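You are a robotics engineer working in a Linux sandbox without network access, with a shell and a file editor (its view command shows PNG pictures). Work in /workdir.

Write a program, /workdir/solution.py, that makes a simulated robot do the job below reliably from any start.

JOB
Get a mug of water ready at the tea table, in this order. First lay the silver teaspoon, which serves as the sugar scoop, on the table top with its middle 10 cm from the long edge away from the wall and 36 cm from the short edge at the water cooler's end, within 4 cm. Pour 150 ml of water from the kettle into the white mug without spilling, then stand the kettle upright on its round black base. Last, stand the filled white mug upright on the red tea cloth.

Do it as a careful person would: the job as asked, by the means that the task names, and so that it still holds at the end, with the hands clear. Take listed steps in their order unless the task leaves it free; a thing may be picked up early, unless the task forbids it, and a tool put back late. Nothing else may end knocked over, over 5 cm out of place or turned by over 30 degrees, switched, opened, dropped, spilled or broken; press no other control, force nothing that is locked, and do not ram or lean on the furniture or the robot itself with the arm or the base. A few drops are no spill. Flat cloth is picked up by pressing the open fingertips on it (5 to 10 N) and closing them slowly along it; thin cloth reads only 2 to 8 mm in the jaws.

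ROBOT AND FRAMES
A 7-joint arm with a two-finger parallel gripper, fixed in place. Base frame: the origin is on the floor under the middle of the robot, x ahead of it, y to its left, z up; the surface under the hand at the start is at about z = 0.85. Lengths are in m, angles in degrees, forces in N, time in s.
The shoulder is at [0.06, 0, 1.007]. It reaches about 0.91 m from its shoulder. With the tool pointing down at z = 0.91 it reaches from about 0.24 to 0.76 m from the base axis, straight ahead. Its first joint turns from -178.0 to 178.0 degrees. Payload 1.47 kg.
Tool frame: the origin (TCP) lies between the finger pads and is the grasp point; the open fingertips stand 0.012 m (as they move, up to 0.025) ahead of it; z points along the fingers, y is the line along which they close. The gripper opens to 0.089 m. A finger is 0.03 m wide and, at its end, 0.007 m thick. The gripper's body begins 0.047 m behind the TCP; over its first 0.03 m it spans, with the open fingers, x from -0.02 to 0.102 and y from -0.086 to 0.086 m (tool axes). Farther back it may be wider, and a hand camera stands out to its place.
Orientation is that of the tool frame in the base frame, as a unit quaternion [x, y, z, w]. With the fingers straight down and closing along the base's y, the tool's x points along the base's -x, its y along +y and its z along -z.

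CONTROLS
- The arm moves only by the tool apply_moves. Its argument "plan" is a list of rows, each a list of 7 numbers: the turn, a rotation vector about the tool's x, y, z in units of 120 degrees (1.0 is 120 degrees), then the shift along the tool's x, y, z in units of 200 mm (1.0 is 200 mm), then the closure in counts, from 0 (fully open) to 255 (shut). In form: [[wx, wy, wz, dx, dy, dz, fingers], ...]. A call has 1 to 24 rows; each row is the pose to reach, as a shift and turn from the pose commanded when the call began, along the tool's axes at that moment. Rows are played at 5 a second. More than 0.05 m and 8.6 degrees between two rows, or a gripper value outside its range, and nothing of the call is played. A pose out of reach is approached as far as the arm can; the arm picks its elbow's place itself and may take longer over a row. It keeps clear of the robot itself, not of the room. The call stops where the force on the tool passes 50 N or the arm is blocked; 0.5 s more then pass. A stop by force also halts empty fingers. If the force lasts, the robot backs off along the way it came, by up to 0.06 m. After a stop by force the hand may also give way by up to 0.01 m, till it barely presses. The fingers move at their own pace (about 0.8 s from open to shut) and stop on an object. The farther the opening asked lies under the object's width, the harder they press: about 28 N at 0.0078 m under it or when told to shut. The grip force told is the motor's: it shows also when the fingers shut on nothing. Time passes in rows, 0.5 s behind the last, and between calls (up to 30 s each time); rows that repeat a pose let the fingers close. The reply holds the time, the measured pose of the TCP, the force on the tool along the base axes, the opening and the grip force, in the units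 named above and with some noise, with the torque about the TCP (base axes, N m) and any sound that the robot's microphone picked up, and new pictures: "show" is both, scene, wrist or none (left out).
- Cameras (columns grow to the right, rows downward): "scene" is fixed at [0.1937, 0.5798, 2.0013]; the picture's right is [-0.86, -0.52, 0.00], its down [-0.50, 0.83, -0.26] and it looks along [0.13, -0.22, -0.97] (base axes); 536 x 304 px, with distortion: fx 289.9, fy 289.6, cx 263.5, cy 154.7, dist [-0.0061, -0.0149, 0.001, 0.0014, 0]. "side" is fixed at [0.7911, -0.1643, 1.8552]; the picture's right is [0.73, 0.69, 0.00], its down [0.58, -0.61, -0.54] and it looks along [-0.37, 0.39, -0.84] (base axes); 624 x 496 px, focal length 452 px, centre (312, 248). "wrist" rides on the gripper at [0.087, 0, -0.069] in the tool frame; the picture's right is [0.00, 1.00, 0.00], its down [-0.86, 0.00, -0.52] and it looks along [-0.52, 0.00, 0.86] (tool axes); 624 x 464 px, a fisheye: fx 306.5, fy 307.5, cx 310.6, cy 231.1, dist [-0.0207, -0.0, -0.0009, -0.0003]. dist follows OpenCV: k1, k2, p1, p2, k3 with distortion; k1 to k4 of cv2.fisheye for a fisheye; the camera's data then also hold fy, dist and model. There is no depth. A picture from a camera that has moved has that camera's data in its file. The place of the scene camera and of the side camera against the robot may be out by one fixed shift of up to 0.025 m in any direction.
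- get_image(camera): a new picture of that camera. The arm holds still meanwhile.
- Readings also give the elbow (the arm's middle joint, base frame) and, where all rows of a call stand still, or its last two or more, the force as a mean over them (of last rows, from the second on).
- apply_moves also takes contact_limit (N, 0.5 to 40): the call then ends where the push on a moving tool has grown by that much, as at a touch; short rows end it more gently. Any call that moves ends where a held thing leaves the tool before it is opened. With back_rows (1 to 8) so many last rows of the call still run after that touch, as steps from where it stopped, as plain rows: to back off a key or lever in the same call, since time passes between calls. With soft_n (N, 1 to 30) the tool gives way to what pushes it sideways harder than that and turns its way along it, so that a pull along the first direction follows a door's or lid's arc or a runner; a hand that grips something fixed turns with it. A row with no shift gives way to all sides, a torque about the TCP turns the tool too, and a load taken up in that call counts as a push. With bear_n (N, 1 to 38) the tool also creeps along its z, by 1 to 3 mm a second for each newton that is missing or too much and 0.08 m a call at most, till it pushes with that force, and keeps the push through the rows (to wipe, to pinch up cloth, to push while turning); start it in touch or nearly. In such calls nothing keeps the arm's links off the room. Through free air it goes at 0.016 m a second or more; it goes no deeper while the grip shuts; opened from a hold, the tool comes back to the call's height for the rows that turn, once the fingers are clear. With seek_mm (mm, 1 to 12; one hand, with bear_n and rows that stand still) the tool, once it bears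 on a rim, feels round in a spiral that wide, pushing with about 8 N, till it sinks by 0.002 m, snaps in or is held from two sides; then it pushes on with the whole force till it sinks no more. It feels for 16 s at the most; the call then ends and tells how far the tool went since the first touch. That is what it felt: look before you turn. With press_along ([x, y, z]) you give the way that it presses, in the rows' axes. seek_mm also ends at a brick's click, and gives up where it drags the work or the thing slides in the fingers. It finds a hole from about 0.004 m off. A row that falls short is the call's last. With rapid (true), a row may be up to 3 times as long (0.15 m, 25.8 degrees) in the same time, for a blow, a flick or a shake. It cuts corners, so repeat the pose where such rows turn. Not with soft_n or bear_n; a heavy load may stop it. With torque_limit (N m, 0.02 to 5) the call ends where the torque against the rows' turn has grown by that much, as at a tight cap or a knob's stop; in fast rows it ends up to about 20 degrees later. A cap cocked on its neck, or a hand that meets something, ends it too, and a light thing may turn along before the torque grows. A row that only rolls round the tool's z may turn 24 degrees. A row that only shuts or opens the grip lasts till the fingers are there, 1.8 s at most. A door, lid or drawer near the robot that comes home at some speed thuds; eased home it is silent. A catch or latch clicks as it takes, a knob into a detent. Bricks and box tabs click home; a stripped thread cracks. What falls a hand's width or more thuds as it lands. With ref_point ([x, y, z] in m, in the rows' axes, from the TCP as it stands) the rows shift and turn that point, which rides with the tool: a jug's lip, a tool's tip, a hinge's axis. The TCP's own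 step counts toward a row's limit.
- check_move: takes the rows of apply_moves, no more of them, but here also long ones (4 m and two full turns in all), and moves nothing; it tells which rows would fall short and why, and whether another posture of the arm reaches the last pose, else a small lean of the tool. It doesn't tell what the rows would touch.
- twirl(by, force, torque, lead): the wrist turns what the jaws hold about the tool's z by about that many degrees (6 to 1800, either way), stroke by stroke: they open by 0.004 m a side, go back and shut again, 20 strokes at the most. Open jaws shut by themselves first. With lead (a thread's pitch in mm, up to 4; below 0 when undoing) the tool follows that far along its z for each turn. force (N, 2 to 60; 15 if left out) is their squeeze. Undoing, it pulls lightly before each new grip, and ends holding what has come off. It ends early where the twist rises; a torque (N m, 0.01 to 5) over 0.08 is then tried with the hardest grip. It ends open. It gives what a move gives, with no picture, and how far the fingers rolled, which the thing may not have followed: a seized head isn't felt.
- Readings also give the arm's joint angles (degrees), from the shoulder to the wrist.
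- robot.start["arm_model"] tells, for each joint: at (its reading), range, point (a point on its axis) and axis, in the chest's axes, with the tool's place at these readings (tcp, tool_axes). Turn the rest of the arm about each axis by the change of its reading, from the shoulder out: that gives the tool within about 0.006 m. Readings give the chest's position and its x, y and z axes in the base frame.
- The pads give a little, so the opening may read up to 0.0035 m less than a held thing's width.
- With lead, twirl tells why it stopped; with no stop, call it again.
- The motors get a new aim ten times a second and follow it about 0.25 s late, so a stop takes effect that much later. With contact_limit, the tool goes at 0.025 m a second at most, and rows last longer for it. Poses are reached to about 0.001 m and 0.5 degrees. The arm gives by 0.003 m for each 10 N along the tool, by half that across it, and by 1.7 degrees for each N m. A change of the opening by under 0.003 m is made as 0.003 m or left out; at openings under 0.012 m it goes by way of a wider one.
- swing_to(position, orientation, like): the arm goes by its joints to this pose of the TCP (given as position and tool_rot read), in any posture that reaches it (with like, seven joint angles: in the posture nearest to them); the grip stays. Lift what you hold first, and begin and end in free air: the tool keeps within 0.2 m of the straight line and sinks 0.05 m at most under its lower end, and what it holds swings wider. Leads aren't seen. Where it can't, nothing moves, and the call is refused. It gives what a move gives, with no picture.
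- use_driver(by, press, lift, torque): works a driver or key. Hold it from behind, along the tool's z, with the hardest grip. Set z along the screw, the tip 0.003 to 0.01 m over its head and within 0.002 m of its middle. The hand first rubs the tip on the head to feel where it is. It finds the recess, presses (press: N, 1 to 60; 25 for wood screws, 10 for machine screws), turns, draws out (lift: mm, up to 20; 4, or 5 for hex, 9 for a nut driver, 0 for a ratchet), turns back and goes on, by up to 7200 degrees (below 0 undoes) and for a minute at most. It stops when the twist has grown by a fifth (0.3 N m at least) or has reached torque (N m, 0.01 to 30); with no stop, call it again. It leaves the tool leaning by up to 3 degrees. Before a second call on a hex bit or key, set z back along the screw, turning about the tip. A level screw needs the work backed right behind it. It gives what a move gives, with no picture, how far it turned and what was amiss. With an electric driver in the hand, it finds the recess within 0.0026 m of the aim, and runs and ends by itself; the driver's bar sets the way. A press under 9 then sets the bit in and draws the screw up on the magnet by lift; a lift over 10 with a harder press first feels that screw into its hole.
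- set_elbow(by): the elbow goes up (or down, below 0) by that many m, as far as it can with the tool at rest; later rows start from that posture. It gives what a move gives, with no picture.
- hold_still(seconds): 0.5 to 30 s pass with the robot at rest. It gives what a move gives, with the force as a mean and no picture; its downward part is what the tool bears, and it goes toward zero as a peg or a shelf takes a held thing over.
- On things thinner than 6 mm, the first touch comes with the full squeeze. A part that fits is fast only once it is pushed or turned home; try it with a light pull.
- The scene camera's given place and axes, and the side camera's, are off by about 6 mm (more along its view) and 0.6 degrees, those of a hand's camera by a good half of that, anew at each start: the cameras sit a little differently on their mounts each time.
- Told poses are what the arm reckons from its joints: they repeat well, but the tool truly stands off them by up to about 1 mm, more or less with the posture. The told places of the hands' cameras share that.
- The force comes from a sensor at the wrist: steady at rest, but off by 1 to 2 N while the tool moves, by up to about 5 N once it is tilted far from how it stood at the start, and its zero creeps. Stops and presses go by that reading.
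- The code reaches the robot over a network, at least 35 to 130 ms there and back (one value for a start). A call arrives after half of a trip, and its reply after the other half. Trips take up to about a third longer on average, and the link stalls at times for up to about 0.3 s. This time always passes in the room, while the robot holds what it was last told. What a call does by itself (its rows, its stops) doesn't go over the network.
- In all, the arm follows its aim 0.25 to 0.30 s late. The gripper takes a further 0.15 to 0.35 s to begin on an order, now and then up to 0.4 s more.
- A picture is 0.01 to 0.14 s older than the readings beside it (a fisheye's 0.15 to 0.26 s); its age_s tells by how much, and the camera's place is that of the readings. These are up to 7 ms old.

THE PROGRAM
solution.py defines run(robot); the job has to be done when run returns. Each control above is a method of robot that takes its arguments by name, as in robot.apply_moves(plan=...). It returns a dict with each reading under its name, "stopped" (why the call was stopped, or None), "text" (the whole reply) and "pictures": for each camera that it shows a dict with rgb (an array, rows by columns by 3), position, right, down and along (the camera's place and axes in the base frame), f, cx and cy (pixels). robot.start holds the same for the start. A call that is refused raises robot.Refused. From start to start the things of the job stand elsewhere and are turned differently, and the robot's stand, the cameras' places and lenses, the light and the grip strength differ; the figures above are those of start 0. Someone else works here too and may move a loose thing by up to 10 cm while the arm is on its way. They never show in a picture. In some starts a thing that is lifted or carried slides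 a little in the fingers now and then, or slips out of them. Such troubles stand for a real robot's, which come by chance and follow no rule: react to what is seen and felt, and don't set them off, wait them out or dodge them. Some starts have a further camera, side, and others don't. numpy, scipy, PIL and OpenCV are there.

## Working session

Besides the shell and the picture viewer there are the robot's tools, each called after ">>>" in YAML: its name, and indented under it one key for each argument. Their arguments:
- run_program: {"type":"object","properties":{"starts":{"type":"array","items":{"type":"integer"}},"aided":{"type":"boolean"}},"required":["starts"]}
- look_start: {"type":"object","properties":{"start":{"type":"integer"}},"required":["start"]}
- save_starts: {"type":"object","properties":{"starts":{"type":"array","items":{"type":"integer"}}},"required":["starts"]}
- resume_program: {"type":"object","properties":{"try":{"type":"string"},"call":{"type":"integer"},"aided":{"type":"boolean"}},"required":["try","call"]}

Start 0 reads:
time: 0.0
position: [0.2822, 0.2753, 1.2295]
tool_rot: [0.0, 1.0, -0.001, 0.0]
contact_force: [0.0, 0.0, 0.0]
moment: [0.0, 0.0, 0.0]
opening: 0.0888
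gripper_force: 0.1
joint angles: [48.9, -15.5, 1.7, 88.7, 0.4, 106.8, -129.3]
elbow: [0.0412, -0.02, 1.303]
chest position: [-0.0001, 0.0, 1.0069]
chest axes: [[1.0, 0.0002, 0.0], [-0.0002, 1.0, 0.0], [0.0, 0.0, 1.0]]
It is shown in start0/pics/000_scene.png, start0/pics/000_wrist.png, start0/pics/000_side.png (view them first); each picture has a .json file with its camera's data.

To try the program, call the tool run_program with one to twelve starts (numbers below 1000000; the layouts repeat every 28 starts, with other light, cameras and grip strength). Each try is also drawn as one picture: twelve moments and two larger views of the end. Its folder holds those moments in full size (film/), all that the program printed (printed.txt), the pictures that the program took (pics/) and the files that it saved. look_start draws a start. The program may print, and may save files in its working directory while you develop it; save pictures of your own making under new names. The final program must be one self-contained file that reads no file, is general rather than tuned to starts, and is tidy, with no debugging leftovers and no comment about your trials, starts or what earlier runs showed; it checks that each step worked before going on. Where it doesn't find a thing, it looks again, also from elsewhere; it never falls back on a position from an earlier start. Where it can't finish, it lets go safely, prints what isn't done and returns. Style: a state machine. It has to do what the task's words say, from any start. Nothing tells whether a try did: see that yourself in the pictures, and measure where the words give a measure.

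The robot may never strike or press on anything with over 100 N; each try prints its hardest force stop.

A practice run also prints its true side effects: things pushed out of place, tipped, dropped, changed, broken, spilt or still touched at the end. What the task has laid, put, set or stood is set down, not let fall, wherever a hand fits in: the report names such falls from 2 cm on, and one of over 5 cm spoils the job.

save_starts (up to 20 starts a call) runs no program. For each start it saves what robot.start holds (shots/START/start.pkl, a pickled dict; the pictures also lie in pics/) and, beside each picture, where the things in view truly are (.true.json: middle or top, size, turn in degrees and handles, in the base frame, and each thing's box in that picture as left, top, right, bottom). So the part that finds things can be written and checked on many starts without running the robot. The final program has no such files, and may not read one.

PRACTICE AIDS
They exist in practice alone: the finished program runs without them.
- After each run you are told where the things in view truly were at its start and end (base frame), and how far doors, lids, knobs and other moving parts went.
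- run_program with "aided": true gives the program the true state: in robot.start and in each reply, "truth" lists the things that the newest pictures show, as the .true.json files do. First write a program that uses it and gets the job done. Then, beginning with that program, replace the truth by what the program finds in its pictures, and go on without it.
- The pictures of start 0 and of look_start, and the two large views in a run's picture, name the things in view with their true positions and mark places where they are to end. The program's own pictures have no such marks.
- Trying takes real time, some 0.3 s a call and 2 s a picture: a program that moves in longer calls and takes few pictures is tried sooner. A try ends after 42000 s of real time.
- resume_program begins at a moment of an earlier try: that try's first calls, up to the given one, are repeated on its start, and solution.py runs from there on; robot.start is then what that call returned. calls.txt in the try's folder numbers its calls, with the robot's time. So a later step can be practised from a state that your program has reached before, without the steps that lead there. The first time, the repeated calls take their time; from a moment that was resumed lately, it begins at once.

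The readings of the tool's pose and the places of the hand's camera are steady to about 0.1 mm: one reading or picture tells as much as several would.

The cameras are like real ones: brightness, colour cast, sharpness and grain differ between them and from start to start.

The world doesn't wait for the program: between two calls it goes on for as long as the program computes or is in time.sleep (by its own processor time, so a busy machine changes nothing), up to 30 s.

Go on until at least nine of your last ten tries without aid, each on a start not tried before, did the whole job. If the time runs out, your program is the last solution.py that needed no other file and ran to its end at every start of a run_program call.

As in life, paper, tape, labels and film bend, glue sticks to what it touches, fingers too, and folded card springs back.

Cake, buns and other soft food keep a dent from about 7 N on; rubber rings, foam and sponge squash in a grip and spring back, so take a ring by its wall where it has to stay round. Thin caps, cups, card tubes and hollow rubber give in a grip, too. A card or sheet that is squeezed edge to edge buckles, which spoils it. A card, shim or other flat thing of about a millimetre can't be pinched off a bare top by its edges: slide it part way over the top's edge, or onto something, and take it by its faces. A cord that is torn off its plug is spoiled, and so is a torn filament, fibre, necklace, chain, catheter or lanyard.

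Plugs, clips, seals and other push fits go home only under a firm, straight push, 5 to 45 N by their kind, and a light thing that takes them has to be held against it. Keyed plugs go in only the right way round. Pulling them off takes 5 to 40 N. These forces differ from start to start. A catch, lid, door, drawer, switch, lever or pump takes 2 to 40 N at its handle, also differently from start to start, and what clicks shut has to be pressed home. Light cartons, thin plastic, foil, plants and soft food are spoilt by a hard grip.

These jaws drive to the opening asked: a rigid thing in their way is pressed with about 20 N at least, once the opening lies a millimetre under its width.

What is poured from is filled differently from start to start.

```bash
cd /workdir; ls -laR . | head -50; cat start0/pics/*.json; nproc; free -g; python3 -V; pip list 2>/dev/null
```

```text
.:
total 16
drwxr-xr-x  4 agent agent 4096 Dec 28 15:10 .
drwxr-xr-x 22 root  root  4096 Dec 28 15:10 ..
drwxr-xr-x  2 agent agent 4096 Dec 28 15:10 pics
drwxr-xr-x  3 agent agent 4096 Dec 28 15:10 start0

./pics:
total 8
drwxr-xr-x 2 agent agent 4096 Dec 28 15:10 .
drwxr-xr-x 4 agent agent 4096 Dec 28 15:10 ..

./start0:
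total 12
drwxr-xr-x 3 agent agent 4096 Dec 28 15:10 .
drwxr-xr-x 4 agent agent 4096 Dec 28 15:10 ..
drwxr-xr-x 2 agent agent 4096 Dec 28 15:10 pics

./start0/pics:
total 976
drwxr-xr-x 2 agent agent   4096 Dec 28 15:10 .
drwxr-xr-x 3 agent agent   4096 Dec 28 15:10 ..
-rw-r--r-- 1 agent agent    272 Jan  1  1970 000_scene.json
-rw-r--r-- 1 agent agent 229482 Jan  1  1970 000_scene.png
-rw-r--r-- 1 agent agent    197 Jan  1  1970 000_side.json
-rw-r--r-- 1 agent agent 428860 Jan  1  1970 000_side.png
-rw-r--r-- 1 agent agent    267 Jan  1  1970 000_wrist.json
-rw-r--r-- 1 agent agent 314081 Jan  1  1970 000_wrist.png
{"position": [0.1937, 0.5798, 2.0013], "right": [-0.8555, -0.5178, 0.0], "down": [-0.5, 0.8261, -0.26], "along": [0.1347, -0.2225, -0.9656], "f": 289.9, "cx": 263.5, "cy": 154.7, "fy": 289.6, "dist": [-0.0061, -0.0149, 0.001, 0.0014, 0], "model": "radial", "age_s": 0.069}{"position": [0.7911, -0.1643, 1.8552], "right": [0.7272, 0.6864, 0.0], "down": [0.5782, -0.6126, -0.5389], "along": [-0.3699, 0.3919, -0.8424], "f": 451.5, "cx": 312.0, "cy": 248.0, "age_s": 0.12}{"position": [0.1956, 0.2762, 1.2994], "right": [0.0008, 1.0, 0.0013], "down": [0.856, -0.0013, 0.517], "along": [0.517, 0.0007, -0.856], "f": 306.5, "cx": 310.6, "cy": 231.1, "fy": 307.5, "dist": [-0.0207, -0.0, -0.0009, -0.0003], "model": "fisheye", "age_s": 0.163}2
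               total        used        free      shared  buff/cache   available
Mem:               3           0           3           0           0           3
Swap:              0           0           0
Python 3.13.15
```

View /workdir/start0/pics/000_scene.png

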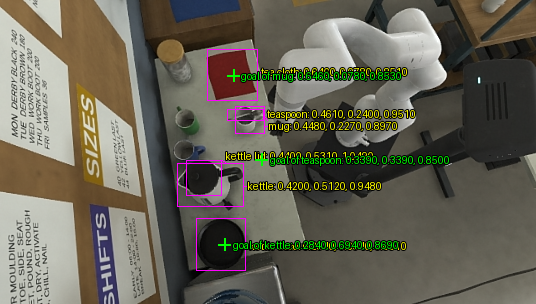

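View /workdir/start0/pics/000_wrist.png

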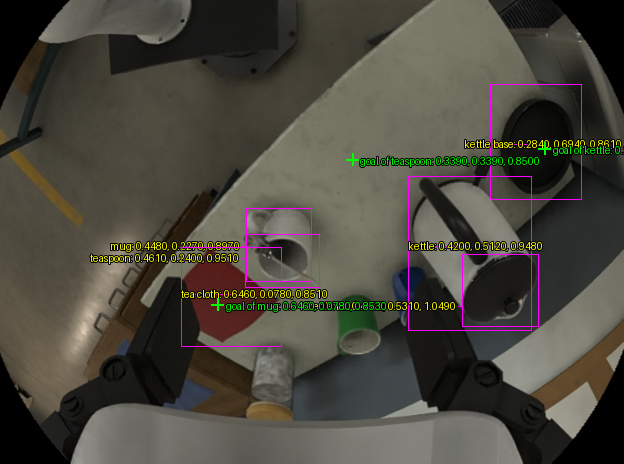

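View /workdir/start0/pics/000_side.png

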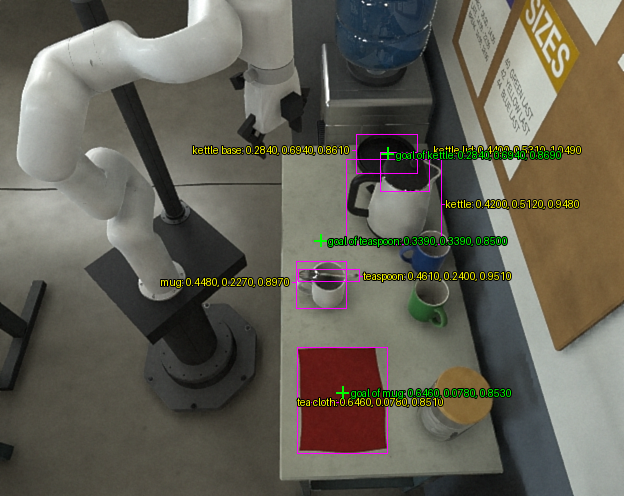

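>>> save_starts:
  starts: [0,1,2,3,4,5,6,7,8,9,10,11,12,13,14,15,16,17,18,19]

```text
shots/0: start.pkl, pics/000_scene.true.json, pics/000_wrist.true.json, pics/000_side.true.json
shots/1: start.pkl, pics/000_scene.true.json, pics/000_wrist.true.json, pics/000_side.true.json
shots/2: start.pkl, pics/000_scene.true.json, pics/000_wrist.true.json, pics/000_side.true.json
shots/3: start.pkl, pics/000_scene.true.json, pics/000_wrist.true.json, pics/000_side.true.json
shots/4: start.pkl, pics/000_scene.true.json, pics/000_wrist.true.json, pics/000_side.true.json
shots/5: start.pkl, pics/000_scene.true.json, pics/000_wrist.true.json, pics/000_side.true.json
shots/6: start.pkl, pics/000_scene.true.json, pics/000_wrist.true.json, pics/000_side.true.json
shots/7: start.pkl, pics/000_scene.true.json, pics/000_wrist.true.json, pics/000_side.true.json
shots/8: start.pkl, pics/000_scene.true.json, pics/000_wrist.true.json, pics/000_side.true.json
shots/9: start.pkl, pics/000_scene.true.json, pics/000_wrist.true.json, pics/000_side.true.json
shots/10: start.pkl, pics/000_scene.true.json, pics/000_wrist.true.json, pics/000_side.true.json
shots/11: start.pkl, pics/000_scene.true.json, pics/000_wrist.true.json, pics/000_side.true.json
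shots/12: start.pkl, pics/000_scene.true.json, pics/000_wrist.true.json, pics/000_side.true.json
shots/13: start.pkl, pics/000_scene.true.json, pics/000_wrist.true.json, pics/000_side.true.json
shots/14: start.pkl, pics/000_scene.true.json, pics/000_wrist.true.json, pics/000_side.true.json
shots/15: start.pkl, pics/000_scene.true.json, pics/000_wrist.true.json, pics/000_side.true.json
shots/16: start.pkl, pics/000_scene.true.json, pics/000_wrist.true.json, pics/000_side.true.json
shots/17: start.pkl, pics/000_scene.true.json, pics/000_wrist.true.json, pics/000_side.true.json
shots/18: start.pkl, pics/000_scene.true.json, pics/000_wrist.true.json, pics/000_side.true.json
shots/19: start.pkl, pics/000_scene.true.json, pics/000_wrist.true.json, pics/000_side.true.json
```

```bash
cd /workdir; ls shots shots/0 shots/0/pics; cat shots/0/pics/*.true.json; python3 -c "
import pickle
d=pickle.load(open('shots/0/start.pkl','rb'))
for k,v in d.items():
    if k!='pictures': print(k,repr(v))
for c,p in d['pictures'].items():
    print(c,{k:(v if k!='rgb' else v.shape) for k,v in p.items()})
"; python3 -c "
import cv2,numpy,scipy,PIL;print(cv2.__version__,numpy.__version__,scipy.__version__,PIL.__version__)"; python3 -c "import matplotlib"; which gcc g++ cc; python3 -c "import sys,pkgutil;print([m.name for m in pkgutil.iter_modules() if 'site-packages' in m.module_finder.path])"
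```

```text
shots:
0
1
10
11
12
13
14
15
16
17
18
19
2
3
4
5
6
7
8
9

shots/0:
pics
start.pkl

shots/0/pics:
000_scene.json
000_scene.png
000_scene.true.json
000_side.json
000_side.png
000_side.true.json
000_wrist.json
000_wrist.png
000_wrist.true.json
{"time_s": 0.0, "things": [{"name": "teaspoon", "centre": [0.461, 0.24, 0.951], "size": [0.14, 0.029, 0.014], "yaw": -135.0, "tilt": 3, "foot_top_z": [0.942, 0.96], "handles": [[0.474, 0.254, 0.95]], "box": [227, 109, 263, 120]}, {"name": "tea table top", "top": [0.498, 0.357, 0.85], "size": [0.86, 0.39], "yaw": -45.0}, {"name": "kettle", "centre": [0.42, 0.512, 0.948], "size": [0.219, 0.156, 0.196], "yaw": -135.0, "tilt": 0, "foot_top_z": [0.85, 1.046], "handles": [[0.353, 0.446, 0.963]], "box": [177, 163, 243, 206]}, {"name": "mug", "centre": [0.448, 0.227, 0.897], "size": [0.116, 0.078, 0.095], "yaw": -135.0, "tilt": 0, "foot_top_z": [0.85, 0.945], "handles": [[0.41, 0.189, 0.905]], "box": [235, 106, 264, 133]}, {"name": "kettle base", "centre": [0.284, 0.694, 0.861], "size": [0.179, 0.179, 0.023], "yaw": -130.0, "tilt": 0, "foot_top_z": [0.85, 0.873], "box": [196, 218, 245, 270]}, {"name": "tea cloth", "centre": [0.646, 0.078, 0.851], "corners": [[0.656, -0.063, 0.851], [0.784, 0.064, 0.851], [0.63, 0.216, 0.851], [0.502, 0.089, 0.851]], "top_z": 0.851, "own_corners": [[0.502, 0.089, 0.851], [0.656, -0.063, 0.851], [0.784, 0.064, 0.851], [0.63, 0.216, 0.851]], "lies_open": 1.0, "box": [207, 49, 257, 100]}, {"name": "kettle lid", "centre": [0.44, 0.531, 1.049], "handles": [[0.451, 0.543, 1.072]], "moves": "turns", "axis": [0.71, -0.71, 0.0], "pivot": [0.398, 0.49, 1.049], "now": -0.0, "shut_open": [0.0, 82.0], "box": [186, 160, 221, 195]}]}{"time_s": 0.0, "things": [{"name": "teaspoon", "centre": [0.461, 0.24, 0.951],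 "size": [0.14, 0.029, 0.014], "yaw": -135.0, "tilt": 3, "foot_top_z": [0.942, 0.96], "handles": [[0.474, 0.254, 0.95]], "box": [298, 269, 359, 281]}, {"name": "tea table top", "top": [0.498, 0.357, 0.85], "size": [0.86, 0.39], "yaw": -45.0}, {"name": "kettle", "centre": [0.42, 0.512, 0.948], "size": [0.219, 0.156, 0.196], "yaw": -135.0, "tilt": 0, "foot_top_z": [0.85, 1.046], "handles": [[0.353, 0.446, 0.963]], "box": [346, 159, 441, 244]}, {"name": "mug", "centre": [0.448, 0.227, 0.897], "size": [0.116, 0.078, 0.095], "yaw": -135.0, "tilt": 0, "foot_top_z": [0.85, 0.945], "handles": [[0.41, 0.189, 0.905]], "box": [296, 261, 346, 308]}, {"name": "kettle base", "centre": [0.284, 0.694, 0.861], "size": [0.179, 0.179, 0.023], "yaw": -130.0, "tilt": 0, "foot_top_z": [0.85, 0.873], "box": [356, 134, 417, 173]}, {"name": "tea cloth", "centre": [0.646, 0.078, 0.851], "corners": [[0.656, -0.063, 0.851], [0.784, 0.064, 0.851], [0.63, 0.216, 0.851], [0.502, 0.089, 0.851]], "top_z": 0.851, "own_corners": [[0.502, 0.089, 0.851], [0.656, -0.063, 0.851], [0.784, 0.064, 0.851], [0.63, 0.216, 0.851]], "lies_open": 1.0, "box": [297, 347, 387, 453]}, {"name": "kettle lid", "centre": [0.44, 0.531, 1.049], "handles": [[0.451, 0.543, 1.072]], "moves": "turns", "axis": [0.71, -0.71, 0.0], "pivot": [0.398, 0.49, 1.049], "now": -0.0, "shut_open": [0.0, 82.0], "box": [380, 152, 429, 191]}]}{"time_s": 0.0, "things": [{"name": "teaspoon", "centre": [0.461, 0.24, 0.951], "size": [0.14, 0.029, 0.014], "yaw": -135.0, "tilt": 3, "foot_top_z": [0.942, 0.96], "handles": [[0.474, 0.254, 0.95]], "box": [245, 234, 319, 287]}, {"name": "tea table top", "top": [0.498, 0.357, 0.85], "size": [0.86, 0.39], "yaw": -45.0}, {"name": "kettle", "centre": [0.42, 0.512, 0.948], "size": [0.219, 0.156, 0.196], "yaw": -135.0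, "tilt": 0, "foot_top_z": [0.85, 1.046], "handles": [[0.353, 0.446, 0.963]], "box": [408, 176, 531, 330]}, {"name": "mug", "centre": [0.448, 0.227, 0.897], "size": [0.116, 0.078, 0.095], "yaw": -135.0, "tilt": 0, "foot_top_z": [0.85, 0.945], "handles": [[0.41, 0.189, 0.905]], "box": [246, 208, 311, 281]}, {"name": "kettle base", "centre": [0.284, 0.694, 0.861], "size": [0.179, 0.179, 0.023], "yaw": -130.0, "tilt": 0, "foot_top_z": [0.85, 0.873], "box": [490, 84, 581, 199]}, {"name": "tea cloth", "centre": [0.646, 0.078, 0.851], "corners": [[0.656, -0.063, 0.851], [0.784, 0.064, 0.851], [0.63, 0.216, 0.851], [0.502, 0.089, 0.851]], "top_z": 0.851, "own_corners": [[0.502, 0.089, 0.851], [0.656, -0.063, 0.851], [0.784, 0.064, 0.851], [0.63, 0.216, 0.851]], "lies_open": 1.0, "box": [181, 247, 281, 346]}, {"name": "kettle lid", "centre": [0.44, 0.531, 1.049], "handles": [[0.451, 0.543, 1.072]], "moves": "turns", "axis": [0.71, -0.71, 0.0], "pivot": [0.398, 0.49, 1.049], "now": -0.0, "shut_open": [0.0, 82.0], "box": [462, 254, 538, 326]}]}stopped None
text 'time: 0.0\nposition: [0.2822, 0.2753, 1.2295]\ntool_rot: [0.0, 1.0, -0.001, 0.0]\ncontact_force: [0.0, 0.0, 0.0]\nmoment: [0.0, 0.0, 0.0]\nopening: 0.0888\ngripper_force: 0.1\njoint angles: [48.9, -15.5, 1.7, 88.7, 0.4, 106.8, -129.3]\nelbow: [0.0412, -0.02, 1.303]\nchest position: [-0.0001, 0.0, 1.0069]\nchest axes: [[1.0, 0.0002, 0.0], [-0.0002, 1.0, 0.0], [0.0, 0.0, 1.0]]'
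time 0.0
position [0.2822, 0.2753, 1.2295]
tool_rot [0.0, 1.0, -0.001, 0.0]
contact_force [0.0, 0.0, 0.0]
moment [0.0, 0.0, 0.0]
opening 0.0888
gripper_force 0.1
joint angles [48.9, -15.5, 1.7, 88.7, 0.4, 106.8, -129.3]
elbow [0.0412, -0.02, 1.303]
chest position [-0.0001, 0.0, 1.0069]
chest axes [[1.0, 0.0002, 0.0], [-0.0002, 1.0, 0.0], [0.0, 0.0, 1.0]]
arm_model {'at': [48.87, -15.51, 1.68, 88.75, 0.43, 106.79, -129.34], 'range': [[-175.0, 175.0], [-116.0, 118.0], [-175.0, 175.0], [-3.0, 181.0], [-175.0, 175.0], [-95.0, 178.0], [-175.0, 175.0]], 'point': [[0.06, 0.0, 0.0], [0.06, 0.0, 0.0], [0.0085, -0.059, 0.2823], [0.0406, -0.0199, 0.2964], [0.234, 0.2167, 0.4693], [0.234, 0.2167, 0.4693], [0.2822, 0.2754, 0.3723]], 'axis': [[0.0, 0.0, 1.0], [-0.7532, 0.6578, 0.0], [-0.1759, -0.2014, 0.9636], [-0.7714, 0.6363, -0.0078], [0.6075, 0.7401, 0.2883], [-0.7728, 0.6346, -0.0007], [0.0001, -0.0009, -1.0]], 'slides': [False, False, False, False, False, False, False], 'tcp': [0.2822, 0.2752, 0.2225], 'tool_axes': [[-1.0, 0.001, -0.0001], [0.001, 1.0, -0.0009], [0.0001, -0.0009, -1.0]]}
scene {'position': array([0.1937, 0.5798, 2.0013]), 'right': array([-0.8555, -0.5178,  0.    ]), 'down': array([-0.5   ,  0.8261, -0.26  ]), 'along': array([ 0.1347, -0.2225, -0.9656]), 'f': 289.9, 'cx': 263.5, 'cy': 154.7, 'fy': 289.6, 'dist': array([-0.0061, -0.0149,  0.001 ,  0.0014,  0.    ]), 'model': 'radial', 'age_s': 0.069, 'rgb': (304, 536, 3)}
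wrist {'position': array([0.1956, 0.2762, 1.2994]), 'right': array([8.0e-04, 1.0e+00, 1.3e-03]), 'down': array([ 0.856 , -0.0013,  0.517 ]), 'along': array([ 5.17e-01,  7.00e-04, -8.56e-01]), 'f': 306.5, 'cx': 310.6, 'cy': 231.1, 'fy': 307.5, 'dist': array([-0.0207, -0.    , -0.0009, -0.0003]), 'model': 'fisheye', 'age_s': 0.163, 'rgb': (464, 624, 3)}
side {'position': array([ 0.7911, -0.1643,  1.8552]), 'right': array([0.7272, 0.6864, 0.    ]), 'down': array([ 0.5782, -0.6126, -0.5389]), 'along': array([-0.3699,  0.3919, -0.8424]), 'f': 451.5, 'cx': 312.0, 'cy': 248.0, 'age_s': 0.12, 'rgb': (496, 624, 3)}
4.12.0 2.3.5 1.16.1 12.3.0
['OpenGL', 'PIL', 'absl', 'etils', 'fsspec', 'glfw', 'importlib_resources', 'mujoco', 'numpy', 'scipy', 'typing_extensions', 'zipp']Traceback (most recent call last):
  File "<string>", line 1, in <module>
    import matplotlib
ModuleNotFoundError: No module named 'matplotlib'
which: no gcc in (/usr/local/sbin:/usr/local/bin:/usr/sbin:/usr/bin:/sbin:/bin)
which: no g++ in (/usr/local/sbin:/usr/local/bin:/usr/sbin:/usr/bin:/sbin:/bin)
which: no cc in (/usr/local/sbin:/usr/local/bin:/usr/sbin:/usr/bin:/sbin:/bin)
```

>>> save_starts:
  starts: [20,21,22,23,24,25,26,27,28,29,30,31,32,33,34,35,36,37,38,39]

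```text
shots/20: start.pkl, pics/000_scene.true.json, pics/000_wrist.true.json, pics/000_side.true.json
shots/21: start.pkl, pics/000_scene.true.json, pics/000_wrist.true.json, pics/000_side.true.json
shots/22: start.pkl, pics/000_scene.true.json, pics/000_wrist.true.json, pics/000_side.true.json
shots/23: start.pkl, pics/000_scene.true.json, pics/000_wrist.true.json, pics/000_side.true.json
shots/24: start.pkl, pics/000_scene.true.json, pics/000_wrist.true.json, pics/000_side.true.json
shots/25: start.pkl, pics/000_scene.true.json, pics/000_wrist.true.json, pics/000_side.true.json
shots/26: start.pkl, pics/000_scene.true.json, pics/000_wrist.true.json, pics/000_side.true.json
shots/27: start.pkl, pics/000_scene.true.json, pics/000_wrist.true.json, pics/000_side.true.json
shots/28: start.pkl, pics/000_scene.true.json, pics/000_wrist.true.json, pics/000_side.true.json
shots/29: start.pkl, pics/000_scene.true.json, pics/000_wrist.true.json, pics/000_side.true.json
shots/30: start.pkl, pics/000_scene.true.json, pics/000_wrist.true.json, pics/000_side.true.json
shots/31: start.pkl, pics/000_scene.true.json, pics/000_wrist.true.json, pics/000_side.true.json
shots/32: start.pkl, pics/000_scene.true.json, pics/000_wrist.true.json, pics/000_side.true.json
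shots/33: start.pkl, pics/000_scene.true.json, pics/000_wrist.true.json, pics/000_side.true.json
shots/34: start.pkl, pics/000_scene.true.json, pics/000_wrist.true.json, pics/000_side.true.json
shots/35: start.pkl, pics/000_scene.true.json, pics/000_wrist.true.json, pics/000_side.true.json
shots/36: start.pkl, pics/000_scene.true.json, pics/000_wrist.true.json, pics/000_side.true.json
shots/37: start.pkl, pics/000_scene.true.json, pics/000_wrist.true.json, pics/000_side.true.json
shots/38: start.pkl, pics/000_scene.true.json, pics/000_wrist.true.json, pics/000_side.true.json
shots/39: start.pkl, pics/000_scene.true.json, pics/000_wrist.true.json, pics/000_side.true.json
```

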